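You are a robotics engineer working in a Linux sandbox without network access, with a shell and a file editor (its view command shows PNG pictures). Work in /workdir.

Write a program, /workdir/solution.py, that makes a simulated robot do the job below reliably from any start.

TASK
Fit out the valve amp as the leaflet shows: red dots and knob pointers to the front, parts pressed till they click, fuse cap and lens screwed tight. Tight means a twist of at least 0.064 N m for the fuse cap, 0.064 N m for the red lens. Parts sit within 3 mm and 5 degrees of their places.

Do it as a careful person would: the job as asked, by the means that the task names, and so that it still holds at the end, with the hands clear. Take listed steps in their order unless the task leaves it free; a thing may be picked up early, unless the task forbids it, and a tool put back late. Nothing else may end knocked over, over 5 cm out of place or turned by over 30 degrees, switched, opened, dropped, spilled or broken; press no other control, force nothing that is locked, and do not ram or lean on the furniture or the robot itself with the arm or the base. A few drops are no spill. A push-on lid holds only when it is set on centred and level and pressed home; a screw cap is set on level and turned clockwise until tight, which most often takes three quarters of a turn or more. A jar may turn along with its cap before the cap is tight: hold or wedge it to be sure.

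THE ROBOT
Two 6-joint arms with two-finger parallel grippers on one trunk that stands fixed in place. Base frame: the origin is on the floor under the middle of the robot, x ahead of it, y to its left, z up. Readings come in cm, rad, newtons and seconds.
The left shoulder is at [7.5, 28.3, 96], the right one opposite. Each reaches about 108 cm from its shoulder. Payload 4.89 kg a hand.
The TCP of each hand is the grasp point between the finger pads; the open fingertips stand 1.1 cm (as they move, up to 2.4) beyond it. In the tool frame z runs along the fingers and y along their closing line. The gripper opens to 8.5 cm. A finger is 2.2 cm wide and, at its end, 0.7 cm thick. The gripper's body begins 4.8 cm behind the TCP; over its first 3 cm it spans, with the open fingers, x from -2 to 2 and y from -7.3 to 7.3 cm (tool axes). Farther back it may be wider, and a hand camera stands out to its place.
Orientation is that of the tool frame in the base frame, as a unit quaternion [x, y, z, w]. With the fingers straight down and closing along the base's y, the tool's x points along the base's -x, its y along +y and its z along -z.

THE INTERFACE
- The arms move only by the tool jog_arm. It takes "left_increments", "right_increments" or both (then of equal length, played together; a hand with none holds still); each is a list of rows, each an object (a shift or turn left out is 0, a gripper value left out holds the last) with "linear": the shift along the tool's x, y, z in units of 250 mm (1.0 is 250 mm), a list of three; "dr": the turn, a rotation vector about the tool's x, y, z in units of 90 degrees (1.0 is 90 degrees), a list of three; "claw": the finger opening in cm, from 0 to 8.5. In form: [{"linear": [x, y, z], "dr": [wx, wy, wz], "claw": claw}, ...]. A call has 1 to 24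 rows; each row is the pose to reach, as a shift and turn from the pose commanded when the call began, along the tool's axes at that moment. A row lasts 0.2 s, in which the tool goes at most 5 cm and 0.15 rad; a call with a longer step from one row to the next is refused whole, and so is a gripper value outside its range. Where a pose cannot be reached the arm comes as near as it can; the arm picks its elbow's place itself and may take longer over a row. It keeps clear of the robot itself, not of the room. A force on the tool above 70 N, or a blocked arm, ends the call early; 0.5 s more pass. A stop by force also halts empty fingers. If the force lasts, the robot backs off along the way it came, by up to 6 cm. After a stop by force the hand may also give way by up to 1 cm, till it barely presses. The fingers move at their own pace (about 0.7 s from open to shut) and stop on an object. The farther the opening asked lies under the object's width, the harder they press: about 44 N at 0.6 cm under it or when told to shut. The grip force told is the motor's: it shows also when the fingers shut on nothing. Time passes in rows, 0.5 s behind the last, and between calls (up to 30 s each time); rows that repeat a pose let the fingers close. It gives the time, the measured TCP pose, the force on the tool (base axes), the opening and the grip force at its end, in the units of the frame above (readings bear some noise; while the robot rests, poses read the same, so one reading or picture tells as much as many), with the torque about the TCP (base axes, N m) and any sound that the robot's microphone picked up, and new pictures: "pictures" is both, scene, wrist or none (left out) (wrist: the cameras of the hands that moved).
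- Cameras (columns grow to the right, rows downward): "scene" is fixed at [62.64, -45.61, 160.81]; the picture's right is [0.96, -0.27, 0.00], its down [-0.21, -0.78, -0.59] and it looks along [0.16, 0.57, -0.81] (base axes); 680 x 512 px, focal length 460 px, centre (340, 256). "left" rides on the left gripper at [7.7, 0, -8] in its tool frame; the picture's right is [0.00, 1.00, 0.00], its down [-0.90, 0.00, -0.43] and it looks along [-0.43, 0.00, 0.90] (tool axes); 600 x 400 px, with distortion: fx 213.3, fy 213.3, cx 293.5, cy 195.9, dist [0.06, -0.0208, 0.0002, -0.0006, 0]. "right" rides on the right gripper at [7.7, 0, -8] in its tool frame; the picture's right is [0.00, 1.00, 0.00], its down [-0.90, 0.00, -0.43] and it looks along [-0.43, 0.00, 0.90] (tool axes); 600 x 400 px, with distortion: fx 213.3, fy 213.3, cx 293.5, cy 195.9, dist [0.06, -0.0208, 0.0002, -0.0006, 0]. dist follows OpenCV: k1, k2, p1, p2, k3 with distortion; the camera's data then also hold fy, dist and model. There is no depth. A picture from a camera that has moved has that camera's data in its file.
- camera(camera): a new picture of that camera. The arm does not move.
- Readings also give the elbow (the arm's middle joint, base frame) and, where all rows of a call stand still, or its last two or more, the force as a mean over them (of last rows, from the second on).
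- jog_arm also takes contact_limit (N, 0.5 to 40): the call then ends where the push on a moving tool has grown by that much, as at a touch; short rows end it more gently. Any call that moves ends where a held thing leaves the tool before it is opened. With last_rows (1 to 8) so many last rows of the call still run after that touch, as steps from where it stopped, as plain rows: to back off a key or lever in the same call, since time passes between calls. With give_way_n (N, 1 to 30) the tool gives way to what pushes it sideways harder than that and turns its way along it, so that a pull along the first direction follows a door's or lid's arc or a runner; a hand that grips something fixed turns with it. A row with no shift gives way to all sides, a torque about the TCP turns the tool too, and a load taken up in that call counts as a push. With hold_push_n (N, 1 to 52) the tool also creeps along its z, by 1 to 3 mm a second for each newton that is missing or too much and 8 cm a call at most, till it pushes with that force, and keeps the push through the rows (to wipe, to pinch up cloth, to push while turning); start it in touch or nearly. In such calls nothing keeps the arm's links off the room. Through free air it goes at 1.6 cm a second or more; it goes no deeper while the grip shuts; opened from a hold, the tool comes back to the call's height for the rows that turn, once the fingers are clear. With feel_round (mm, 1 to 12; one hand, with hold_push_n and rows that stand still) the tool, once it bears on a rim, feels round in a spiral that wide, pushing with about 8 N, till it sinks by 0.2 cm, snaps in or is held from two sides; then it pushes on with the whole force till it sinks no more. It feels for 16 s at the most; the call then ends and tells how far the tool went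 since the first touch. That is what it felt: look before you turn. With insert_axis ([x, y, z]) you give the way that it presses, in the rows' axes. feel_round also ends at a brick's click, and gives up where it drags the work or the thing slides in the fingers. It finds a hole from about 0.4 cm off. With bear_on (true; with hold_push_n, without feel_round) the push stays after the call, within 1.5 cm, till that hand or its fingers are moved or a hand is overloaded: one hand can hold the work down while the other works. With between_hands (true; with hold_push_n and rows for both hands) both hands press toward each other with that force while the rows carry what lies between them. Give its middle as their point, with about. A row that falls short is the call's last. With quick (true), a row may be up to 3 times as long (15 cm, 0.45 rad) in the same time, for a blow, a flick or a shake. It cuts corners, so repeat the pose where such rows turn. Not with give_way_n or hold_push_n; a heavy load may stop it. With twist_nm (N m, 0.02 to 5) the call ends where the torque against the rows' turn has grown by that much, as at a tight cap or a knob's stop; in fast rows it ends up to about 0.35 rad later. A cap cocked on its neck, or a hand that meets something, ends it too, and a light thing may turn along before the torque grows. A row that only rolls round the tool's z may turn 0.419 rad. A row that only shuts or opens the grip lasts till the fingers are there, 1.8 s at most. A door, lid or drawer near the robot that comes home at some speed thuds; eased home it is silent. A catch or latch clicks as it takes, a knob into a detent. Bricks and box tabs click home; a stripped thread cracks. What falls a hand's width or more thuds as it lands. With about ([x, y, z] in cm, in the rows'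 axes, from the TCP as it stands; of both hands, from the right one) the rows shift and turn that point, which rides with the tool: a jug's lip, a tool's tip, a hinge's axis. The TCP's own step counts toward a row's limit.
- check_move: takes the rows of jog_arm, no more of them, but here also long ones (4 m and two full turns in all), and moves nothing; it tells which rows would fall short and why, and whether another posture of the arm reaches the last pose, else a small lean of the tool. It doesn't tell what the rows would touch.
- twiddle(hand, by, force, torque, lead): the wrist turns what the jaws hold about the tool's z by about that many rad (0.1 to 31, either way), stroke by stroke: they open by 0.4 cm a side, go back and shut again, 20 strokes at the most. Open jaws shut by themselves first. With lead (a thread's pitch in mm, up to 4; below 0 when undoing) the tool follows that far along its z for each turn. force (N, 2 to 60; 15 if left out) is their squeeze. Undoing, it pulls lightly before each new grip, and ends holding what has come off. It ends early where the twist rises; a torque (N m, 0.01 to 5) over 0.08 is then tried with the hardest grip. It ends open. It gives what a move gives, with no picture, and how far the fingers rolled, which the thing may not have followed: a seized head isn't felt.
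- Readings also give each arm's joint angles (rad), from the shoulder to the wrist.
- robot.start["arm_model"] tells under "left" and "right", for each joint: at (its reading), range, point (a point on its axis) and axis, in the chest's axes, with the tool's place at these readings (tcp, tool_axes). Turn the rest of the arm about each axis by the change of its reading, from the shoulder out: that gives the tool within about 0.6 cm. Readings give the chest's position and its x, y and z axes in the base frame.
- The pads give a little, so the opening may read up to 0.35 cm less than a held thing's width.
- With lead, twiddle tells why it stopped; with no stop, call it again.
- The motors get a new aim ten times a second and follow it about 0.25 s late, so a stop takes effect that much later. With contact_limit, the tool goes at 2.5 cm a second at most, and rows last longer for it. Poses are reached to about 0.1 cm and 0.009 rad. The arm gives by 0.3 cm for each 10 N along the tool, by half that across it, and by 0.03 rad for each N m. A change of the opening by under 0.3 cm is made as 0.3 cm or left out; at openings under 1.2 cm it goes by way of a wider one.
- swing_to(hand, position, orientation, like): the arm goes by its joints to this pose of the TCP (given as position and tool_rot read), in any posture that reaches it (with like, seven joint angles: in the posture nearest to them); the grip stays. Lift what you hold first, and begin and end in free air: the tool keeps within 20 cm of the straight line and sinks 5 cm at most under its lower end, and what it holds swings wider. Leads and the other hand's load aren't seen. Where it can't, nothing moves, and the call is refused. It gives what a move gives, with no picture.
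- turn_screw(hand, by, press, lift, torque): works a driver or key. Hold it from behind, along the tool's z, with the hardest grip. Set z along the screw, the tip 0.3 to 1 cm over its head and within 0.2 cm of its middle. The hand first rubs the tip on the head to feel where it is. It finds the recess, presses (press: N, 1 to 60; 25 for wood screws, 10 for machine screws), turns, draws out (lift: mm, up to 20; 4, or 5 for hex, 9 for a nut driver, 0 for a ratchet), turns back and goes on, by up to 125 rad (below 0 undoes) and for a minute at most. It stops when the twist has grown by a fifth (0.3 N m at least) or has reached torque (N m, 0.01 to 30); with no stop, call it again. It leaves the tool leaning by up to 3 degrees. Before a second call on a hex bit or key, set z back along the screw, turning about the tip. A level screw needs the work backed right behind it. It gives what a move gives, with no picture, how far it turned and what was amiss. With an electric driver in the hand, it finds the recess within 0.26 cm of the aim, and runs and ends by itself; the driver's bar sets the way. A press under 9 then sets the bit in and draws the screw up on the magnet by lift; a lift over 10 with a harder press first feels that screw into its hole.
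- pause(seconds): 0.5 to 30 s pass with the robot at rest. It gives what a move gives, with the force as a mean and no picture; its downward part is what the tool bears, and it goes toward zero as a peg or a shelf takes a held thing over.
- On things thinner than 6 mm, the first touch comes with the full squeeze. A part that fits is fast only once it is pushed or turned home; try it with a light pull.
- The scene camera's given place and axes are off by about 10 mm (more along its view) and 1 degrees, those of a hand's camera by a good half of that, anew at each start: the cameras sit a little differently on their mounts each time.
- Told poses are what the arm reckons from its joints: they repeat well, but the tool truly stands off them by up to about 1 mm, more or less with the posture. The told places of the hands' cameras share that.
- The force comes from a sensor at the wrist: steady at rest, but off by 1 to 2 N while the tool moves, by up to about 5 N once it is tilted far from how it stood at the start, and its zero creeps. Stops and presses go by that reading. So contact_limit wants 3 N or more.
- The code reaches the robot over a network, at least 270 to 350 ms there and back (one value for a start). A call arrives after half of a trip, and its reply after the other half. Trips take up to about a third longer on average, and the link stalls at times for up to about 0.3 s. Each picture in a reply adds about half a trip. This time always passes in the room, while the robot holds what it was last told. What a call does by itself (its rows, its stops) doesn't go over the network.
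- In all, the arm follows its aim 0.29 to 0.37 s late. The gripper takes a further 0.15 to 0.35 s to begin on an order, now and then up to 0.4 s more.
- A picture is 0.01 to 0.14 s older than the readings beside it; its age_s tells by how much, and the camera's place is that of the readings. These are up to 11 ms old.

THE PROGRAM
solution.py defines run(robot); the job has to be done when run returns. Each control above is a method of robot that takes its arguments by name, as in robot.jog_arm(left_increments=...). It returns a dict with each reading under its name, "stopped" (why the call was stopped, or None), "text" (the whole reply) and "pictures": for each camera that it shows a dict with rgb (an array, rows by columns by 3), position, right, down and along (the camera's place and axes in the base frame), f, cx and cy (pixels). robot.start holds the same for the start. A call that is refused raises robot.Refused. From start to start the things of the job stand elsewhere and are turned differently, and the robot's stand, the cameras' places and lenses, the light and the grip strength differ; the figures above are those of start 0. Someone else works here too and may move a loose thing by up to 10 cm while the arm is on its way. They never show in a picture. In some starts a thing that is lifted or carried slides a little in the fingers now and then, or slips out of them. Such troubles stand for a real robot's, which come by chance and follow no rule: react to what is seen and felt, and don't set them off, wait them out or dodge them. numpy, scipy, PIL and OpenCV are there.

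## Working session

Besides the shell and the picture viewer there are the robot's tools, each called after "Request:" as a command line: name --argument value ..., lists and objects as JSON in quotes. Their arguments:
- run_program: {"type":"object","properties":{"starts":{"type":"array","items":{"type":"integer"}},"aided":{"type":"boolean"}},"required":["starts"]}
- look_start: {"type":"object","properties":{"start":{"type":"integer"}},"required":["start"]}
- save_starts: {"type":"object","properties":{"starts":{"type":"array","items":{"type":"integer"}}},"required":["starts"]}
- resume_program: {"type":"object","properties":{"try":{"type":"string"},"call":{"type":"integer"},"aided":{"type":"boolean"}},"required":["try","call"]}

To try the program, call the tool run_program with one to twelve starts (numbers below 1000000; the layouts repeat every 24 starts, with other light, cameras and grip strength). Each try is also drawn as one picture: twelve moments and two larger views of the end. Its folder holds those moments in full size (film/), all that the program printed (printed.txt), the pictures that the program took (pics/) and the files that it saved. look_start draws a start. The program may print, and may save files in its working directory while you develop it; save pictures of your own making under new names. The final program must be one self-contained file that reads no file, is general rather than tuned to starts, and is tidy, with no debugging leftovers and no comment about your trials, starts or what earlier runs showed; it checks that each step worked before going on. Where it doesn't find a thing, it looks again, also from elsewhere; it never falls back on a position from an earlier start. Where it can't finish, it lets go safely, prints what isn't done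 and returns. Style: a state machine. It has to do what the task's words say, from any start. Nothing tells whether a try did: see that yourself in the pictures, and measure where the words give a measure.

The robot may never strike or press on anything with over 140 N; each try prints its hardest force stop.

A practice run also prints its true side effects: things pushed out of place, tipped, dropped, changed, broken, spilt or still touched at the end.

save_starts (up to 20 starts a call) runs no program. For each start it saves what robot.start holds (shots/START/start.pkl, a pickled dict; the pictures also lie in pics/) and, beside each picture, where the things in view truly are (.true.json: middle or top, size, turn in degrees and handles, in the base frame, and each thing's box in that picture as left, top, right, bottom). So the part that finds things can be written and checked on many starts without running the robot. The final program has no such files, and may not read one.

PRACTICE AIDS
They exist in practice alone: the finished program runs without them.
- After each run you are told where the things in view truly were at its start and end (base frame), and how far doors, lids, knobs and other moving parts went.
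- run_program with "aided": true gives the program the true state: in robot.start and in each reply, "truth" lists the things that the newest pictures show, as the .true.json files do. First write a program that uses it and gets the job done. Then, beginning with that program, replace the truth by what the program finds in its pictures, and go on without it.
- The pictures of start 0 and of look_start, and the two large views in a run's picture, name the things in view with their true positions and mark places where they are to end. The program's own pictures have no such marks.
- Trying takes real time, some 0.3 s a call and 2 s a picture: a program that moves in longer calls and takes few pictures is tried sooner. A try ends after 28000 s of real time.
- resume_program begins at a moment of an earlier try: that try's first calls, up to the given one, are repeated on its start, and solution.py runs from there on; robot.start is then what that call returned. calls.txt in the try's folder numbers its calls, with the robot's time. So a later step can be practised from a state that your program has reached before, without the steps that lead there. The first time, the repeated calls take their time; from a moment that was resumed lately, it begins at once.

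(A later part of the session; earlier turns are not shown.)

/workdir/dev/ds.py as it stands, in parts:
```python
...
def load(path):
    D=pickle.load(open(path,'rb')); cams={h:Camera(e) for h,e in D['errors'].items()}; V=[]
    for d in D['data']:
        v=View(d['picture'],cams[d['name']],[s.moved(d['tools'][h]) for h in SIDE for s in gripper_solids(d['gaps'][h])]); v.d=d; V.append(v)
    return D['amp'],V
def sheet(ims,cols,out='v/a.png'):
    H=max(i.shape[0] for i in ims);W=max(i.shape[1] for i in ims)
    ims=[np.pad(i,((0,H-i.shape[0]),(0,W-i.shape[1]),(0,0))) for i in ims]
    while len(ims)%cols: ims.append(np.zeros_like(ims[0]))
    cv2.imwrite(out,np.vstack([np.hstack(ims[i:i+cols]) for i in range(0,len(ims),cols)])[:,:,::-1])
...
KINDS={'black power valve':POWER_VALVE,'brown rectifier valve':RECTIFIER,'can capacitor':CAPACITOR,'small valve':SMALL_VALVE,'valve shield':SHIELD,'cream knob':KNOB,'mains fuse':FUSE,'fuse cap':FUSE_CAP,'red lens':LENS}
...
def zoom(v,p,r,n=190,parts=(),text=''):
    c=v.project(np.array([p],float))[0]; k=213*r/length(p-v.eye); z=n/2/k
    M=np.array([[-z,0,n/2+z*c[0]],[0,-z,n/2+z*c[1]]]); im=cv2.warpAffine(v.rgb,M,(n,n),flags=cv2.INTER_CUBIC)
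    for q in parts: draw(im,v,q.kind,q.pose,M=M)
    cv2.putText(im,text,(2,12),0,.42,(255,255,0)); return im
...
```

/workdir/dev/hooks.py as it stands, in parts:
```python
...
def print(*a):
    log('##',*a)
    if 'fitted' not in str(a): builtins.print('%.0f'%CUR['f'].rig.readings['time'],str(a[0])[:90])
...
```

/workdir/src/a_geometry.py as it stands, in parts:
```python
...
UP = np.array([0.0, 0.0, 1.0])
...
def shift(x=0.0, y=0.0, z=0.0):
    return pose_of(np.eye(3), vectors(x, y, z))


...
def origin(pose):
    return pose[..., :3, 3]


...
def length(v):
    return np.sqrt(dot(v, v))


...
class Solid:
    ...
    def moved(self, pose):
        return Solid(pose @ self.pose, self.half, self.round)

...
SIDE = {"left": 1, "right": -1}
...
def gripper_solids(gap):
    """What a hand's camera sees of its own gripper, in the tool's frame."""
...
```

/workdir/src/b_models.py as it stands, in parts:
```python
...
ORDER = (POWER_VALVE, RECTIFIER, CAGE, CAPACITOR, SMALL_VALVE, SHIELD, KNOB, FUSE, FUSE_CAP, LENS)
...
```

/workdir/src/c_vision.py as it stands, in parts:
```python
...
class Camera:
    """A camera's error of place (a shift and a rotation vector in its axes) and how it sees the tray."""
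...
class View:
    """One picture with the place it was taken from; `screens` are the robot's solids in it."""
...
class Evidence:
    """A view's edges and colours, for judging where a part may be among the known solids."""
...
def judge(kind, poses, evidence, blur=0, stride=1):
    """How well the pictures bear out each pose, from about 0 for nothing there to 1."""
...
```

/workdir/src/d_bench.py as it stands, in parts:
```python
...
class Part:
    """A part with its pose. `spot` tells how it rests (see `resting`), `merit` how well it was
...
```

```bash
cd /workdir && ls runs | tail -5; cut -c1-190 runs/015_start0/log.txt | head -60; echo ....; grep -n "" runs/015_start0/log.txt | cut -c1-190 | tail -50
```

```text
013_start0
013_start12
014_start0
015_start0
015_start12
  86   amp [81.48  8.5  79.74] -0.04 ['left', 'right'] True
 123   exam r 2 shield [-10.6 -24.6   0.    0.   -0.    0. ] m0.26 ERR[-0.04 -0.03 -0.01] tilt0
 149   exam l 3 capacitor [-1.2 44.8 -3.6  1.  -0.   1.3] m0.34 ERR[ 0.03 -0.01  0.02] tilt90
 149   stock cag0.49 rec0.37 pow0.37 pow0.38 cap0.34 cap0.34 kno0.51 kno0.45 kno0.44 kno0.42 fus0.55 len0.40 shi0.40 shi0.37 shi0.26 sma0.30 sma0.26 sma0.22 fus0.26
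 159   exam l 2 power valve [  7.  35. 180.   3.   0.   0.] m0.31 ERR[ 0.02 -0.01  0.08] tilt0 yaw-25.0
 159   mark 2 ERR[ 0.02 -0.01  0.08] tilt0 yaw0.3
 159   plan 1.4 left tilt0 lean0 tip5.2 w 2.9 -> None
 181   held True [-0.88  0.42] ERR[ 0.12 -0.01  0.12] tilt1 yaw0.0
 187    call 4.5 F [ 0.7 -0.7 -1. ] M0.010 gap 2.88 over0.15  stopped in row 7 (left hand): the force on the tool changed by as much
 205    call 32 4 F [-1.5 -1.4  8.6] M-0.010 gap 2.88 over0.10  None : [-0.03, 0.04, -0.02]
 222    call 42 4 F [-4.  -2.3  6.6] M-0.010 gap 2.88 over0.09  None h: [0.01, 0.04, -0.01]
 239    call 52 4 F [-2.5 -3.2  6.7] M-0.020 gap 2.88 over0.08  None h: [-0.07, -0.15, 0.0]
 239 ## insert: the power valve did not go home
 242   held True  ERR[0.06 0.05 0.05] tilt3 yaw0.2
 248   held True  ERR[0.04 0.07 0.01] tilt1 yaw0.2
 255    call 4.5 F [ 0.4  0.  -0.6] M0.000 gap 2.88 over0.03  stopped in row 7 (left hand): the force on the tool changed by as much
 268   exam l 2 power valve [  7.   28.5 180.    3.    0.    0. ] m0.31 ERR[ 0.02 -0.    0.08] tilt0 yaw30.0
 268   mark 2 ERR[ 0.02 -0.    0.08] tilt0 yaw0.2
 268   plan 1.9 left tilt0 lean0 tip5.2 w 2.9 -> None
 288   held True [-1.71  0.25] ERR[0.04 0.01 1.24] tilt0 yaw-1.9
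 294    call 4.5 F [-0.2  0.   0.3] M-0.010 gap 2.8 over1.26  stopped in row 5 (left hand): the force on the tool changed by as much
 312    call 32 4 F [-4.   4.1  6.7] M-0.010 gap 2.8 over1.18  None : [0.03, -0.11, -0.07]
 329    call 42 4 F [-0.2  1.   6.2] M0.000 gap 2.8 over1.13  None : [-0.11, 0.12, -0.05]
 346    call 52 4 F [-3.7  0.9  6.4] M-0.020 gap 2.8 over1.08  None : [-0.01, 0.05, -0.05]
 346 ## insert: the power valve did not go home
 349 ## the power valve has shifted in the fingers
 349   held True  ERR[ 0.08 -0.07 -0.21] tilt2 yaw-1.8
 358   held True  ERR[-0.08  0.09 -0.15] tilt0 yaw-2.2
 382   exam l 2 power valve [  7.1  35.  180.    3.    0.    0. ] m0.29 ERR[-0.04  0.07  0.06] tilt0 yaw-30.0
 382   mark 2 ERR[-0.04  0.07  0.06] tilt0 yaw-0.8
 382   plan 1.8 left tilt0 lean0 tip5.6 w 2.9 -> None
 402   held True [6.56 0.32] ERR[ 0.01 -0.04  0.17] tilt0 yaw-0.6
 409    call 4.5 F [ 0.2 -0.6  1.1] M-0.010 gap 2.88 over0.22  stopped in row 7 (left hand): the force on the tool changed by as much
 426    call 32 4 F [2.4 1.  6.1] M0.020 gap 2.8 over0.12  None : [-0.16, -0.1, -0.06]
 443    call 42 4 F [-8.6 -7.7  8.2] M-0.040 gap 2.8 over0.11  None h: [0.32, 0.25, -0.01]
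 460    call 52 4 F [ 7.2 -7.1  5.7] M-0.030 gap 2.8 over0.09  None  [-0.58, -0.14, -0.03]
 460 ## insert: the power valve did not go home
 463   held True  ERR[-0.09 -0.02  0.05] tilt3 yaw-9.0
 470   held True  ERR[-0.07  0.03  0.08] tilt2 yaw-9.1
 476    call 4.5 F [ 0.4 -0.9 -0.8] M-0.010 gap 2.8 over0.96  stopped in row 5 (left hand): the force on the tool changed by as much
 481    call 8 4 F [-0.4 -0.7  0.1] M-0.010 gap 2.8 over0.03  stopped in row 8 (left hand): it sank and bears again, or is held from  [-0.16, -0.17, -0.95]
 482    call 4.5 F [ 0.3 -0.6 -0.5] M-0.010 gap 2.8 over0.03  stopped in row 3 (left hand): the force on the tool changed by as much
 494   exam l 2 power valve [  7.   28.5 180.    3.    0.    0. ] m0.33 ERR[0.05 0.02 0.06] tilt0 yaw-172.0
 518   mark 6 ERR[0.05 0.02 0.06] tilt0 yaw-0.9
 518   plan 2.3 left tilt0 lean0 tip5.6 w 2.9 -> None
 550   held True [-0.58  0.29] ERR[ 0.08 -0.01  0.14] tilt0 yaw-0.8
 557    call 4.5 F [0.4 0.1 0.4] M-0.010 gap 2.8 over0.17  stopped in row 7 (left hand): the force on the tool changed by as much
 574    call 32 4 F [-2.2  1.5  7. ] M0.000 gap 2.8 over0.15  None  [-0.13, -0.02, -0.01]
 591    call 42 4 F [-1.6 -1.   7. ] M-0.010 gap 2.8 over0.13  None ch: [0.05, 0.1, -0.01]
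 608    call 52 4 F [  2.4 -13.    7.5] M-0.010 gap 2.8 over0.13  None : [-0.12, 0.18, -0.02]
 608 ## insert: the power valve did not go home
 611   held True  ERR[0.1  0.01 0.08] tilt2 yaw-0.6
 616   held True  ERR[0.11 0.03 0.04] tilt1 yaw-1.1
 623    call 4.5 F [-0.2 -0.1 -1. ] M0.000 gap 2.8 over0.04  stopped in row 7 (left hand): the force on the tool changed by as much
 635   exam l 2 power valve [  7.   28.5 180.    3.    0.    0. ] m0.32 ERR[0.04 0.03 0.05] tilt0 yaw-0.0
 639   mark 3 ERR[0.04 0.03 0.05] tilt0 yaw-0.0
 639   plan 2.6 left tilt0 lean0 tip5.2 w 2.9 -> None
 658 ## the power valve has shifted in the fingers
 658   held True [-0.79  0.17] ERR[-0.08  0.05  0.46] tilt1 yaw-0.8
 665    call 4.5 F [-0.3 -0.4 -0.2] M-0.010 gap 2.8 over0.53  stopped in row 7 (left hand): the force on the tool changed by as much
....
132:1322   held True  ERR[-0.11  0.08  0.19] tilt1 yaw0.6
133:1329   held True  ERR[-0.05 -0.02  0.19] tilt1 yaw0.9
134:1336    call 4.5 F [-0.5 -1.  -0.5] M0.000 gap 3.48 over0.17  stopped in row 7 (left hand): the force on the tool changed by as much
135:1348   exam l 2 rectifier [  7.1  22.  180.    3.   -0.    0. ] m0.29 ERR[-0.03  0.05  0.04] tilt0 yaw1.0
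136:1352   mark 3 ERR[-0.03  0.05  0.04] tilt0 yaw-0.3
137:1352   plan 2.5 left tilt0 lean0 tip4.9 w 3.56 -> None
138:1374   held True [1.17 0.37] ERR[-0.02  0.01 -0.01] tilt1 yaw0.9
139:1381    call 4.5 F [ 0.3  0.1 -1.1] M-0.020 gap 3.6 over0.05  stopped in row 7 (left hand): the force on the tool changed by as much
140:1398    call 32 4 F [-5.2 -6.6  6.1] M0.000 gap 3.6 over-0.01  None h: [0.12, 0.11, -0.06]
141:1416    call 42 4 F [ 0.9 -3.7  6.5] M0.000 gap 3.6 over-0.03  None h: [-0.04, 0.0, -0.03]
142:1433    call 52 4 F [ 5.6 -9.   6.3] M-0.050 gap 3.6 over-0.08  None  [-0.67, -0.03, -0.05]
143:1433 ## insert: the rectifier did not go home
144:1436   held True  ERR[-0.13 -0.02 -0.14] tilt8 yaw1.7
145:1442   held True  ERR[-0.06  0.02 -0.13] tilt6 yaw1.7
146:1449    call 4.5 F [ 0.3  0.1 -1.2] M0.010 gap 3.6 over0.81  stopped in row 6 (left hand): the force on the tool changed by as much
147:1457    call 8 4 F [-0.1 -1.1 -0.9] M-0.010 gap 3.6 over-0.10  stopped in row 8 (left hand): it sank and bears again, or is held from : [-0.38, 0.04, -0.88]
148:1459    call 4.5 F [ 0.  -1.  -1.3] M-0.010 gap 3.6 over-0.10  stopped in row 3 (left hand): the force on the tool changed by as much
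149:1472   exam l 2 rectifier [  7.  22. 180.   3.   0.   0.] m0.29 ERR[0.04 0.01 0.06] tilt0 yaw2.0
150:1475   mark 3 ERR[0.04 0.01 0.06] tilt0 yaw0.7
151:1475   plan 2.3 left tilt0 lean0 tip5.2 w 3.56 -> None
152:1498   held True [2.49 0.31] ERR[-0.03  0.02  0.07] tilt1 yaw3.4
153:1505    call 4.5 F [-0.5 -0.6 -0.4] M0.000 gap 3.44 over0.09  stopped in row 7 (left hand): the force on the tool changed by as much
154:1522    call 32 4 F [-2.4 -2.5  5.1] M-0.010 gap 3.44 over0.09  None ch: [-0.08, 0.15, 0.0]
155:1540    call 42 4 F [-6.4 -6.   6.4] M-0.020 gap 3.44 over0.06  None h: [0.26, 0.12, -0.03]
156:1557    call 52 4 F [ 6.2 -5.5  7.3] M-0.060 gap 3.44 over-0.00  None  [-0.75, -0.03, -0.05]
157:1557 ## insert: the rectifier did not go home
158:1560   held True  ERR[-0.15  0.07 -0.12] tilt9 yaw7.1
159:1566   held True  ERR[-0.12  0.09 -0.07] tilt9 yaw7.5
160:1573    call 4.5 F [-0.6  0.2 -0.3] M0.000 gap 3.44 over0.83  stopped in row 6 (left hand): the force on the tool changed by as much
161:1590    call 8 4 F [-1.4 -1.5  5.3] M0.000 gap 3.44 over-0.07  None h: [0.18, 0.41, -0.93]
162:1592    call 4.5 F [-1.1 -0.9 -0.3] M0.000 gap 3.44 over-0.07  stopped in row 3 (left hand): the force on the tool changed by as much
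163:1604   exam l 0 rectifier [  7  22 180   3   0   0] m0.34 ERR[2.   4.2  2.94] tilt92
164:1604 ## the rectifier is no longer where it was
165:1636   exam l 3 rectifier [  4.9  17.8 184.6   1.   -0.1  -0.7] m0.18 ERR[-0.08 -0.01  0.16] tilt92
166:1636   stock cag0.49 cap0.34 cap0.34 kno0.51 kno0.45 kno0.44 kno0.42 fus0.55 len0.40 shi0.40 shi0.37 shi0.26 sma0.30 sma0.26 sma0.22 fus0.26 rec0.18
167:1653   exam l 3 rectifier [  4.9  17.8 184.5   1.   -0.1  -0.4] m0.18 ERR[-0.1   0.01  0.18] tilt92
168:1653 ## inspect: no way to move the rectifier
169:1671   exam l 3 rectifier [  4.9  17.8 184.5   1.   -0.1  -0.5] m0.17 ERR[-0.1   0.02  0.18] tilt92
170:1671 ## inspect: no way to move the rectifier
171:1688   exam l 3 rectifier [  4.9  17.8 184.8   1.   -0.   -0.4] m0.18 ERR[-0.11  0.02  0.2 ] tilt92
172:1688 ## inspect: no way to move the rectifier
173:1707   exam l 3 rectifier [  5.   17.7 182.3   1.   -0.   -0. ] m0.19 ERR[-0.03 -0.08 -0.  ] tilt92
174:1707 ## inspect: no way to move the rectifier
175:1728   exam l 3 rectifier [  4.9  17.7 182.1   1.   -0.1  -0.5] m0.19 ERR[-0.06 -0.07 -0.04] tilt92
176:1728 ## inspect: no way to move the rectifier
177:1746   exam l 3 rectifier [  4.9  17.7 182.5   1.   -0.1   0.1] m0.18 ERR[-0.14 -0.08 -0.03] tilt92
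178:1746 ## inspect: no way to move the rectifier
179:1765   exam l 3 rectifier [  4.9  17.7 182.4   1.   -0.1   1.1] m0.18 ERR[-0.07 -0.08 -0.03] tilt92
180:1765 ## inspect: no way to move the rectifier
181:1765 ## not done: rectifier, cage, capacitor, capacitor, small valve, small valve, small valve, shield, shield, shield, knob, knob, knob, knob, fuse, fuse cap, lens
```

```bash
cd /workdir && cat dev/lib0.py | sed -n 40,100p; cat dev/e6.py; cat dev/mock.py; cat dev/plantest.py; cat dev/ds.py
```

```text
    def grip(s,h,claw,n=1):
        return s.take(s.r.jog_arm(**{h+'_increments':[{'claw':claw}]*n}))
    def pic(s,h,name=None):
        rep=s.r.camera(camera=h)
        p=rep['pictures'][h]
        d=dict(p); d['tcp']=s.pose(h if h!='scene' else 'left'); d['truth']=rep.get('truth'); d['hand']=h
        pickle.dump(d,open(f'{name or "p%03d"%s.n}.pkl','wb')); s.n+=1
        return d
    def camto(s,h,target,R,dist,**kw):
        cam=np.array(target)-R@CAMA/np.linalg.norm(CAMA)*dist
        return s.move(h,cam-R@CAMP,R,**kw)
def ik(h,p,R):
    sg=1 if h=='left' else -1
    P=np.array(p,float)-24.2*R[:,2]-np.array([6,42*sg,96.])
    r=math.hypot(P[0],P[1])
    if r<14: return None
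    phi=math.atan2(P[1],P[0])+sg*math.asin(13.4/r)
    u=np.array([math.cos(phi),math.sin(phi),0]); n=np.array([-u[1],u[0],0]); z=np.array([0,0,1.])
    w=np.cross(R[:,2],n); 
    if np.linalg.norm(w)<0.1: return None
    w/=np.linalg.norm(w)
    pitch=math.atan2(-w[2],w@u)
    W=P-10*w; a,b=W@u,W[2]; D=math.hypot(a,b)
    c=(D*D-42.5**2-39.2**2)/(2*42.5*39.2)
    q4=math.acos(max(-1,min(1,c)))
    q2=math.atan2(a,b)-math.atan2(39.2*math.sin(q4),42.5+39.2*math.cos(q4))
    q6=math.acos(-sg*R[:,2]@n)
    q7=sg*math.atan2(np.cross(-w,R[:,0])@(-R[:,2]),-w@R[:,0])
    return np.array([-sg*phi,q2,0,q4,q2+q4-pitch,q6,q7]),81.7-D
def tipz(g): return 2.4+5.7*(math.sqrt(1-((g/2-.586)/5.7)**2)-.9947)
def say(b,h,rep,tag):
    extra=[l[:200] for l in rep['text'].split('\n') if not l.startswith(('left','right','time','chest','stops so'))]
    extra=[('contact' if 'changed by as much' in l else l) for l in extra]
    print(tag,rep[h+'_position'],'F',rep[h+'_wrist_force'],'M',rep[h+'_moment'],'gap',rep[h+'_finger_gap'],rep[h+'_grip_force'],extra or '')
def jog(b,h,rows,tag,**kw):
    rep=b.take(b.r.jog_arm(**{h+'_increments':rows},**kw)); say(b,h,rep,tag); return rep
def tr(b,h,name,tag=None):
    d=b.pic(h,tag); p=b.pose(h)[0]
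    T=[t for t in d['truth'] if name in t['name']]
    if T:
        t=min(T,key=lambda t:np.linalg.norm(np.array(t['centre'])-p)); print('   truth',t['name'],t['centre'],t['yaw'],t['tilt'])
def go(b,h,p,R,zs,claw=None):
    p0,R0=b.pose(h)
    if p0[2]<zs-.3: b.move(h,[p0[0],p0[1],zs],R0,step=2.5,hold=2)
    b.move(h,[p[0],p[1],zs],R,step=3,hold=3,claw=claw)
    b.move(h,p,R,step=2,hold=3)
    return b.move(h,p,R,hold=1)
def pick(b,h,pt,R,zs,w,opn,d=0,claw=0):
    """pt: where the finger tips end"""
    p=np.array(pt,float)-R[:,2]*tipz(w)
    go(b,h,p+[0,0,4],R,zs,claw=opn)
    b.move(h,p,R,step=.5,hold=3,contact_limit=10)
    jog(b,h,[{'claw':claw}],'shut')
    say(b,h,b.move(h,p+[0,0,2],R,step=.5,hold=2),'lift')
def push(b,h,forces,**kw):
    R=b.pose(h)[1]; ax=(R.T@[0,0,-1.]).tolist()
    if ax[2]<.99: kw['insert_axis']=ax
    for f in forces:
        rep=jog(b,h,[{}]*8,f'push{f}',hold_push_n=f,**kw)
        if rep.get('heard'): break
    return rep
def run(robot):
    b=Bot(robot); h='right'
    print('== fuse')
    go(b,h,[73.9,-4.5,84.55],DOWN,88,claw=2)
    jog(b,h,[{'claw':0.4}],'shut')
    push(b,h,(15,25,40)); tr(b,h,'mains')
    jog(b,h,[{'claw':2.0}],'open')
    b.move(h,b.pose(h)[0]+[0,0,7],step=1.5,hold=2); tr(b,h,'mains','fuse_done')
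    for name,xy,ty,zt,foot in (('fuse cap',(78.5,-16.9),-4.5,75.3,81.55),('lens',(78.5,-22.3),.9,74.75,80.6)):
        print('==',name)
        pick(b,h,[*xy,zt],DOWN,88,1.8,3.2)
        p=np.array([73.9,ty,zt+2.4-74.5+foot])
        go(b,h,p+[0,0,2],DOWN,88); tr(b,h,name,name[:3]+'_over')
        say(b,h,b.move(h,p+[0,0,-1.5],step=.2,contact_limit=4),'touch'); tr(b,h,name)
        jog(b,h,[{}]*6,'push',hold_push_n=5); tr(b,h,name)
        if name=='fuse cap':
            for i in range(4):
                rep=b.take(robot.twiddle(hand=h,by=1.5 if i==0 else 8,force=15,torque=.1,lead=1.0)); say(b,h,rep,'twiddle'); print(rep['time'],rep[h+'_joint angles'][6]); tr(b,h,name)
                if i and 'twist' in rep['text']: break
        else:
            for i in range(8):
                rows=[{'dr':[0,0,(k+1)*.1/(math.pi/2)]} for k in range(12)]
                rep=jog(b,h,rows,'turn',twist_nm=.1,hold_push_n=4); print(rep['time'],rep[h+'_joint angles'][6])
                if rep['stopped']:
                    say(b,h,b.take(robot.pause(seconds=1)),'pause'); break
                jog(b,h,[{'claw':2.8}],'open'); p=b.pose(h)[0]; b.move(h,p+[0,0,.3],DOWN,hold=2,astep=.14); b.move(h,p,DOWN,hold=2);jog(b,h,[{'claw':0}],'shut')
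        jog(b,h,[{'claw':3.0}],'open')
        b.move(h,b.pose(h)[0]+[0,0,5],step=1.5,hold=2); tr(b,h,name,name[:3]+'_done')
    go(b,h,[68,0,86],Ry(-30)@DOWN,90,claw=8.5); b.pic(h,'front')
import sys,os,pickle,numpy as np
sys.path.insert(0,'/workdir'); os.makedirs('/tmp/mock',exist_ok=True); os.chdir('/tmp/mock')
import solution as S
from solution import *
s=int(sys.argv[1]); D=pickle.load(open(f'/workdir/runs/012_start{s}/survey.pkl','rb'))['data']
class R:
    class Refused(Exception): pass
    def __init__(r):
        r.start=pickle.load(open(f'/workdir/shots/{s}/start.pkl','rb')); r.x={k:v for k,v in r.start.items() if k!='pictures'}; r.n=0
    def tool(r,h): return pose_of(Rotation.from_quat(r.x[h+'_tool_rot']).as_matrix(),r.x[h+'_position'])
    def camera(r,camera):
        T=r.tool(camera); d=min([d for d in D if d['name']==camera],key=lambda d:length(origin(d['tools'][camera])-origin(T))+.05*angle(axis_of(T,'x'),axis_of(d['tools'][camera],'x')))
        return dict(pictures={camera:d['picture']},truth=d['truth'])
    def jog_arm(r,**k):
        h='left' if 'left_increments' in k else 'right'; rows=k[h+'_increments']; assert 0<len(rows)<=24
        P=[np.eye(4)]+[pose_of(spin(np.array(w.get('dr',[0,0,0]))*np.pi/2)[:3,:3],25*np.array(w.get('linear',[0,0,0]))) for w in rows]
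        for a,b in zip(P,P[1:]): assert length(origin(a)-origin(b))<=5 and Rotation.from_matrix((inverse(a)@b)[:3,:3]).magnitude()<=.15
        T=r.tool(h)@P[-1]; r.x[h+'_position']=origin(T); r.x[h+'_tool_rot']=Rotation.from_matrix(T[:3,:3]).as_quat(); r.x['time']+=.2*len(rows)+.9
        f=S.CUR['f']
        if 'claw' in rows[-1]: r.x[h+'_finger_gap']=max(rows[-1]['claw'],f.plan.width if f.plan and len(rows)==1 else 0)
        tight=False
        if 'twist_nm' in k: r.n+=1; tight=r.n%3==0
        r.x[h+'_moment']=[0,0,.1*tight]
        return dict(r.x,stopped='twist' if tight else None,text='',heard='snap' if 'feel_round' in k else None)
ex=Fitter.examine; Fitter.examine=lambda f,h,p:[f.rig.look(h,p.middle,UP,18)]
def rm(f,h,p,v): p.marked=True; p.pose=aimed(origin(p.pose),axis_of(p.pose,'z'),[-1,0,0])
Fitter.read_mark=rm; sh=Fitter.see_held; Fitter.see_held=lambda f,v,m:(f.rig.held[f.hand].pose.copy(),sh(f,v,m),True)[2] if not f.bench.fitted else True
S.FAINT=.17; j=S.judge; S.judge=lambda *a:np.maximum(j(*a),.09 if len(a[1])==1 else -9)
S.run(R())
exec(open('dev/ds.py').read())
from multiprocessing import Pool
def job(f):
    b,V=scene(f); b.surveyed=True; T=truths(V); out=[]; pl=Planner(b); t0=time.time()
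    for p in b.loose:
        if p.kind.mark and p.stance!=LYING:
            t=[t for t in T if np.allclose(t['centre'],p.true)][0]; p.pose=p.pose@turn('z',t['yaw']-90-heading(axis_of(p.pose,'x'))); p.marked=True
    for kind in ORDER:
        for s in kind.seats:
            seat=b.seat(kind,s); C=[p for p in b.loose if p.kind is kind]
            p=max(C,key=lambda p:np.isfinite(pl.strains(p,p)).mean()); txt=kind.name[:3]+' '
            for k in range(4):
                P=pl.plan(p,seat)
                if np.isinf(P.cost): P=pl.rescue(p); txt+='RESCUE'
                if np.isinf(P.cost): txt+='FAIL'; break
                txt+='%s%d'%(P.hand[0],round(angle(axis_of(P.grasp,'z'),-UP)))+('(%.0f)'%P.cost if P.cost>6 and k==0 else '')
                if P.target.spot is None: break
                txt+='>%s%.0f,%.0f>'%('ULIH'[int(P.target.stance)],*P.target.spot[:2])
                b.loose.remove(p); p=P.target; p.marked=bool(kind.mark) and p.stance!=LYING; b.loose.append(p)
            b.loose.remove(p); b.fitted.append(Part(kind,inverse(b.amp)@seat.pose))
            if '>' in txt or 'FAIL' in txt or '(' in txt or not txt.endswith(('l0','r0')): out.append(txt)
    return f[-18:-11]+' %.0fs '%(time.time()-t0)+' | '.join(out)
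with Pool(2) as p:
    for r in p.imap(job,[SETS[int(i)] for i in sys.argv[1:]]): print(r,flush=True)
import glob,pickle,sys,time,re
for f in sorted(glob.glob('/workdir/src/[a-g]*.py')): exec(compile(open(f).read(),f,'exec'))
def load(path):
    D=pickle.load(open(path,'rb')); cams={h:Camera(e) for h,e in D['errors'].items()}; V=[]
    for d in D['data']:
        v=View(d['picture'],cams[d['name']],[s.moved(d['tools'][h]) for h in SIDE for s in gripper_solids(d['gaps'][h])]); v.d=d; V.append(v)
    return D['amp'],V
def sheet(ims,cols,out='v/a.png'):
    H=max(i.shape[0] for i in ims);W=max(i.shape[1] for i in ims)
    ims=[np.pad(i,((0,H-i.shape[0]),(0,W-i.shape[1]),(0,0))) for i in ims]
    while len(ims)%cols: ims.append(np.zeros_like(ims[0]))
    cv2.imwrite(out,np.vstack([np.hstack(ims[i:i+cols]) for i in range(0,len(ims),cols)])[:,:,::-1])
SETS=[f'/workdir/runs/012_start{s}/survey.pkl' for s in (25,7,8,10,12,13,14,40,41,18,20,22)]
def oldview(n,R='runs/005_start0/'):
    d=pickle.load(open(R+n+'.pkl','rb')); c=pickle.load(open('dev/cal0.pkl','rb'))[0]['L' if d['hand']=='left' else 'R']
    v=View(d,Camera(c)); v.d=d; return v
def rect(v,T,w,z0,z1,res=.025,r=0):
    a=axis_of(T,'z'); F=aimed(origin(T),a,v.eye-origin(T))
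    U,Z=np.meshgrid(np.arange(-w,w,res),np.arange(z1,z0,-res))
    X=np.sqrt(np.maximum(r*r-U*U,0))
    return sample(v.rgb,v.project(place(F,vectors(X,U,Z).reshape(-1,3)).reshape(U.shape+(3,))),cv2.INTER_CUBIC)
def ticks(im,w,z0,z1,res=.025):
    im=np.ascontiguousarray((255*(im/255.)**.7).astype(np.uint8))
    for z in np.arange(np.ceil(z0),z1,.5):
        r=int(round((z1-z)/res)); im[r:r+1,:6]=(255,255,0); im[r:r+1,::10]=(255,255,0)
        if z%1==0: cv2.putText(im,str(int(z)),(7,r+4),0,.35,(255,255,0))
    for a in np.arange(-2,2.1,.5):
        c=int(round((a+w)/res)); 
        if 0<=c<im.shape[1]: im[::10,c]=(0,255,255)
    return im
KINDS={'black power valve':POWER_VALVE,'brown rectifier valve':RECTIFIER,'can capacitor':CAPACITOR,'small valve':SMALL_VALVE,'valve shield':SHIELD,'cream knob':KNOB,'mains fuse':FUSE,'fuse cap':FUSE_CAP,'red lens':LENS}
def statics(amp): return [s.moved(amp) for s in AMP_SOLIDS+TRAY_SOLIDS]
def loadg(f):
    amp,V=load(f)
    for h in SIDE:
        W=[v for v in V[:19] if v.d['name']==h]; W[0].camera.grey=tray_grey(W,amp,statics(amp))
    return amp,V
def truths(V):
    T={}
    for v in V:
        for t in v.d['truth'] or []: T.setdefault((t['name'],tuple(t['centre'])),t)
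    return list(T.values())
def draw(im,v,kind,pose,col=(0,255,0),M=None):
    p,s,f,pa=kind.samples(pose[None],v.eye); e=(pa=='edge')&f[0]
    a=v.project(p[0,e]-.3*s[0,e]); b=v.project(p[0,e]+.3*s[0,e])
    if M is not None: a=a@M[:,:2].T+M[:,2]; b=b@M[:,:2].T+M[:,2]
    for x,y in zip(a,b): cv2.line(im,tuple((x*8).astype(int)),tuple((y*8).astype(int)),col,1,cv2.LINE_AA,3)
def zoom(v,p,r,n=190,parts=(),text=''):
    c=v.project(np.array([p],float))[0]; k=213*r/length(p-v.eye); z=n/2/k
    M=np.array([[-z,0,n/2+z*c[0]],[0,-z,n/2+z*c[1]]]); im=cv2.warpAffine(v.rgb,M,(n,n),flags=cv2.INTER_CUBIC)
    for q in parts: draw(im,v,q.kind,q.pose,M=M)
    cv2.putText(im,text,(2,12),0,.42,(255,255,0)); return im
KINDS['cage']=CAGE
def scene(f):
    amp,V=loadg(f); l,o=pickle.load(open('/workdir/dev/gt.pkl','rb'))[f]; b=Bench(); b.amp=amp; b.leaflet=Solid(*l)
    b.loose=[Part(KINDS[n],P,spot_of(KINDS[n],inverse(amp)@P,t),m) for n,P,m,t,c in o if m>.25]
    for p,x in zip(b.loose,[x for x in o if x[2]>.25]): p.true=x[4]
    return b,V

def spot_of(kind,P,t):
    c=place(P,[kind.height/2*UP])[0]; st=LYING if t>20 else IN_HOLE if any(length(c[:2]-h[:2])<.6 for h in np.reshape(kind.holes,(-1,3))) else UPRIGHT
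    s=np.array([c[0],c[1],heading(axis_of(P,'z' if t>20 else 'x')),st,0,0]); Q=resting(kind,[s])[0]
    s[4]=c[2]-place(Q,[kind.height/2*UP])[0,2]; s[5]=angle(axis_of(P,'z'),UP)-angle(axis_of(Q,'z'),UP); return s
```

```bash
cd /workdir && cat >> dev/ds.py <<'EOF'
KN={k.name:k for k in ORDER}; TN={v:k for k,v in KINDS.items()}
def loadrun(d):
    D=pickle.load(open(f'/workdir/runs/{d}/shots.pkl','rb')); cams={h:Camera(e,D['greys'][h]) for h,e in D['errors'].items()}; V=[]
    for x in D['data']:
        p=dict(x['picture']); p['rgb']=cv2.imdecode(p['rgb'],1)
        v=View(p,cams[x['name']],[s.moved(x['tools'][h]) for h in SIDE for s in gripper_solids(x['gaps'][h])]); v.d=x; V.append(v)
    return D,V
def heldof(v):
    n,P=v.d['held']; return Part(KN[n],v.d['tools'][v.d['name']]@P)
def tnear(v,p):
    T=[t for t in v.d['truth'] or [] if t['name']==TN[p.kind]]
    return min(T,key=lambda t:length(p.middle-t['centre'])) if T else None
EOF
cat > /tmp/t.py <<'EOF'
exec(open('dev/ds.py').read())
np.set_printoptions(precision=2,suppress=True)
ims=[]
for d in ('015_start0','015_start12'):
    D,V=loadrun(d)
    for v in V:
        if v.d['held'] and v.d['state']=='line_up':
            p=heldof(v); t=tnear(v,p); e=p.middle-t['centre']
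            if abs(e[2])>.3: print(d,v.d['time'],e,t['tilt'],t['yaw'],v.d['gaps'][v.d['name']])
            if abs(e[2])>.3 or len(ims)<1:
                q=Part(p.kind,shift(*-e)@p.pose); ev=[Evidence(v,[])]
                zs=np.arange(-2,.6,.2); print(judge(p.kind,shift(z=zs)@shift(-e[0],-e[1])@p.pose,ev,0),)
                ims+=[zoom(v,origin(p.pose)+2*UP,5,300),zoom(v,origin(p.pose)+2*UP,5,300,[q])]
sheet(ims[:8],4)
EOF
python /tmp/t.py
```

```text
[0.11 0.11 0.1  0.09 0.07 0.1  0.09 0.11 0.15 0.15 0.19 0.2  0.17]
015_start0 288.0 [0.04 0.01 1.24] 0 -90.0 2.8
[0.15 0.16 0.22 0.25 0.23 0.19 0.25 0.16 0.1  0.13 0.11 0.09 0.06]
015_start0 658.3 [ 0.12 -0.    1.28] 1 -90.0 2.8
[0.15 0.14 0.14 0.18 0.19 0.22 0.15 0.09 0.1  0.09 0.1  0.01 0.  ]
015_start12 293.4 [ 0.03 -0.02  0.42] 1 -89.0 2.8
[0.2  0.16 0.1  0.07 0.05 0.08 0.08 0.12 0.22 0.22 0.2  0.1  0.04]
```

View /workdir/v/a.png

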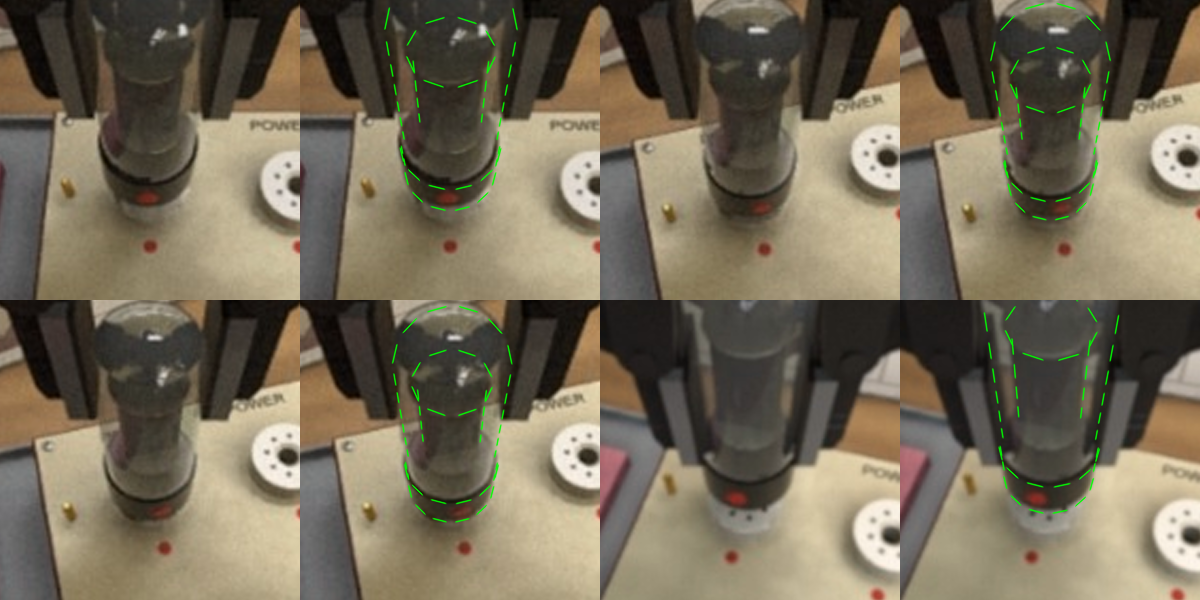

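```bash
cd /workdir && ls runs | tr '\n' ' '; echo; cut -c1-210 runs/007_start0/printed.txt | head -48; echo; cut -c1-260 runs/009*/printed.txt | head -50
```

```text
002_start1 004_start0 005_start0 006_start0 007_start0 008_start0 009_start0 011_start1 011_start16 011_start17 012_start10 012_start12 012_start13 012_start14 012_start18 012_start20 012_start22 012_start25 012_start40 012_start41 012_start7 012_start8 013_start0 013_start12 014_start0 015_start0 015_start12 
== valve 0 0.35 0
shut [88.41, 30.51, 80.96] F [0.6, 1.1, 0.1] M [-0.1, 0.08, 0.01] gap 3.56 43.8 
lift [88.46, 30.45, 82.94] F [0.3, 0.6, -1.1] M [-0.08, 0.04, -0.02] gap 3.56 43.9 
STOP stopped in row 7 (left hand): the force on the tool changed by as much as was asked; the commanded pose now lies on the row's line, as far along as the tool got
touch [87.36, 8.84, 87.01] F [-0.6, -0.3, -1.1] M [0.02, -0.1, -0.01] gap 3.56 43.1 ['contact']
   truth brown rectifier valve [87.4, 8.8, 85.3] -90.0 0
push35 [87.2, 8.48, 86.02] F [-3.3, 1.6, 2.4] M [-0.05, 0.07, 0.0] gap 3.52 43.7 ['the left tool went since the first touch: [-0.13, -0.35, -1.02]', 'heard: snap', 'stopped in row 8 (left hand): it sank and bea
   truth brown rectifier valve [87.3, 8.5, 84.3] -90.0 0
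open [87.2, 8.48, 86.02] F [0.4, 0.2, 0.0] M [-0.02, 0.05, 0.0] gap 4.4 0.0 
   truth brown rectifier valve [87.3, 8.5, 84.3] -90.0 0
== valve 1 0 8
shut [88.63, 36.93, 80.93] F [0.3, 0.0, -0.6] M [0.0, 0.05, -0.01] gap 2.88 43.6 
lift [88.44, 36.98, 82.9] F [0.1, 0.6, -1.7] M [-0.07, 0.0, -0.01] gap 2.88 43.9 
STOP stopped in row 11 (left hand): the force on the tool changed by as much as was asked; the commanded pose now lies on the row's line, as far along as the tool got
touch [87.4, 14.3, 86.1] F [0.5, -0.6, 0.2] M [0.12, -0.09, -0.02] gap 2.88 43.5 ['contact']
   truth black power valve [87.3, 14.3, 84.4] -82.0 0
push8 [87.37, 14.31, 86.08] F [0.9, 0.0, 7.6] M [0.03, 0.01, -0.02] gap 2.88 44.3 
push20 [87.43, 14.29, 86.06] F [0.5, -0.1, 19.3] M [0.07, 0.18, -0.01] gap 2.88 44.1 
push30 [87.42, 14.29, 85.99] F [-2.8, 1.2, 28.4] M [0.08, 0.23, -0.01] gap 2.88 44.0 ['heard: snap']
   truth black power valve [87.3, 14.3, 84.3] -82.0 0
open [87.43, 14.54, 86.02] F [-1.7, 5.9, 0.3] M [-0.19, -0.06, -0.11] gap 4.36 0.0 
move err left 1.8 [87.43 14.54 93.02] time: 77.7
left_position: [87.38, 14.27, 91.24]
left_tool_rot: [-0.066, 0.998, -0.004, -0.001]
left_wrist_force: [-0.1, 0.3, -1.4]
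left_mean force: [-0.23, 0.29, -0.98]
left_moment: [-0.05, -0.01, -0.02]
left_finger_gap: 4.44
left_grip_force: 0.0
left_joint angles: [0.169, 1.004, 0.0, 0.654, 1.658, 
   truth black power valve [87.3, 14.3, 84.3] -82.0 0
== valve 2 0.2 0
shut [88.49, 43.47, 80.94] F [0.6, 0.0, -0.2] M [0.03, 0.11, 0.0] gap 2.88 43.1 
lift [88.5, 43.49, 82.96] F [0.8, 0.5, -2.2] M [-0.06, 0.11, -0.02] gap 2.88 43.2 
STOP stopped in row 8 (left hand): the force on the tool changed by as much as was asked; the commanded pose now lies on the row's line, as far along as the tool got
touch [87.3, 20.23, 86.77] F [-0.4, -1.2, -1.1] M [-0.16, 0.05, -0.01] gap 2.88 43.7 ['contact']
   truth black power valve [87.4, 20.2, 85.0] -89.0 1
push8 [87.31, 20.16, 86.13] F [-1.5, -3.2, 7.9] M [-0.03, 0.08, 0.01] gap 2.88 43.7 
push20 [87.33, 20.14, 86.11] F [-4.5, -2.6, 20.1] M [-0.04, 0.21, 0.01] gap 2.88 43.6 
push30 [87.29, 20.08, 86.03] F [-7.6, -3.6, 28.7] M [0.02, 0.26, 0.03] gap 2.88 44.2 ['heard: snap']
   truth black power valve [87.3, 20.1, 84.3] -89.0 0
open [87.3, 20.21, 86.13] F [0.6, 3.8, 1.0] M [-0.27, 0.09, -0.02] gap 4.4 0.0 
move err left 1.75 [87.3  20.21 93.13] time: 116.2
left_position: [87.36, 20.18, 91.38]
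left_tool_rot: [-0.003, 1.0, -0.003, 0.003]
left_wrist_force: [0.4, -0.4, -0.3]
left_mean force: [0.23, -0.24, -0.46]
left_moment: [0.06, 0.06, -0.01]

== fuse
shut [73.87, -4.48, 84.56] F [0.7, -0.7, -0.4] M [0.1, 0.1, -0.02] gap 0.4 0.1 
push15 [73.87, -4.48, 84.05] F [-3.4, -2.0, 15.5] M [-0.08, 0.13, -0.01] gap 0.4 0.6 
push25 [73.87, -4.47, 84.04] F [-6.0, -3.3, 25.0] M [-0.13, 0.19, -0.04] gap 0.4 0.3 
push40 [73.87, -4.45, 84.04] F [-10.7, -5.1, 40.6] M [-0.31, 0.2, -0.04] gap 0.44 1.2 
   truth mains fuse [73.8, -12.8, 76.1] -89.0 0
open [73.95, -4.47, 84.01] F [0.6, -0.4, 0.0] M [0.04, 0.08, 0.0] gap 2.0 0.0 
move err right 2.07
   truth mains fuse [73.8, -12.8, 76.1] -89.0 0
== fuse cap
shut [78.53, -16.87, 77.79] F [0.6, -0.7, 0.0] M [0.1, 0.1, -0.01] gap 1.88 43.6 
lift [78.55, -16.89, 79.64] F [0.9, -0.9, -0.5] M [0.12, 0.12, -0.01] gap 1.88 43.9 
touch [73.9, -4.44, 84.89] F [0.7, -0.9, 0.6] M [0.11, 0.07, 0.0] gap 1.88 43.6 ['contact']
push [73.9, -4.44, 84.89] F [-0.3, -1.0, 5.9] M [0.07, 0.12, 0.0] gap 1.88 44.2 
twiddle [74.5, -4.45, 84.19] F [0.5, -0.7, -0.2] M [0.11, 0.08, 0.0] gap 2.88 0.0 ['fingers rolled: 1.501', 'strokes: 2']
646.2 1.831
twiddle [74.79, -4.9, 84.19] F [0.6, -0.3, 0.0] M [0.04, 0.08, -0.01] gap 2.88 0.1 ['fingers rolled: 7.994', 'strokes: 4']
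685.4 0.401
twiddle [74.72, -4.93, 84.1] F [0.2, -0.4, -0.4] M [0.06, 0.03, -0.02] gap 2.88 0.1 ['fingers rolled: 7.994', 'strokes: 4']
716.3 2.117
twiddle [74.72, -4.92, 84.09] F [0.8, -1.1, -0.4] M [0.15, 0.13, -0.01] gap 2.84 0.1 ['fingers rolled: 1.379', 'strokes: 3', 'stopped: the twist at the wrist rose to the torque asked for']
740.4 -0.353
open [74.72, -4.91, 84.09] F [0.9, -0.9, -0.5] M [0.13, 0.14, 0.0] gap 2.84 0.0 
== lens
shut [78.48, -22.3, 77.21] F [1.0, -0.2, -0.3] M [0.03, 0.14, -0.02] gap 1.8 44.5 
lift [78.52, -22.31, 79.15] F [1.2, -0.8, -0.4] M [0.12, 0.19, -0.03] gap 1.8 43.8 
touch [73.95, 0.94, 83.3] F [0.6, -0.5, 0.4] M [0.08, 0.1, 0.01] gap 1.8 43.4 ['contact']
push [73.96, 0.95, 83.3] F [0.1, -0.9, 3.8] M [0.04, 0.13, 0.0] gap 1.8 44.1 
turn [73.95, 0.96, 83.32] F [0.2, 0.1, 5.2] M [0.09, 0.12, -0.01] gap 1.8 43.7 
776.3 1.592
open [73.97, 0.96, 83.32] F [1.0, -0.9, -0.2] M [0.11, 0.15, -0.02] gap 2.8 0.0 
shut [73.98, 0.98, 83.81] F [-0.3, -1.3, 8.7] M [0.05, 0.25, -0.03] gap 0.0 34.2 
turn [73.99, 0.98, 83.83] F [1.3, -0.8, 5.5] M [0.1, 0.09, -0.01] gap 0.0 33.9 
789.2 1.593
open [74.0, 0.99, 83.85] F [0.9, -0.8, -0.6] M [0.11, 0.12, -0.03] gap 2.8 0.0 
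shut [73.97, 1.04, 83.88] F [0.7, -0.6, -0.5] M [0.07, 0.1, 0.0] gap 0.0 35.6 
turn [74.07, 0.97, 83.94] F [0.7, -1.9, 3.7] M [0.09, 0.14, 0.0] gap 0.0 35.5 
801.6 1.595
open [74.05, 0.95, 83.96] F [1.1, -0.7, -0.6] M [0.09, 0.15, -0.02] gap 2.8 0.1 
shut [74.01, 0.99, 83.99] F [1.2, -0.7, -0.4] M [0.08, 0.18, -0.02] gap 0.0 35.6 
turn [74.11, 1.02, 83.02] F [1.9, 0.0, 3.2] M [0.08, 0.16, 0.02] gap 0.0 35.6 
813.9 1.59
open [74.04, 0.96, 82.85] F [1.2, -0.6, -0.4] M [0.1, 0.17, -0.01] gap 2.8 0.1 
shut [74.06, 0.95, 82.99] F [0.3, -2.3, 3.9] M [0.1, 0.14, -0.04] gap 0.0 35.5 
turn [74.07, 0.96, 82.99] F [2.6, 0.7, 3.4] M [0.11, 0.07, 0.02] gap 0.0 35.1 
826.0 1.593
open [74.07, 0.97, 82.99] F [0.8, -0.7, -0.4] M [0.1, 0.11, -0.02] gap 2.8 0.0 
shut [74.08, 0.96, 83.01] F [1.2, -0.4, -0.7] M [0.07, 0.19, -0.01] gap 0.0 35.0 
turn [74.1, 0.98, 82.99] F [-0.1, -1.1, 4.0] M [0.15, 0.14, 0.01] gap 0.0 35.4 
838.4 1.599
```

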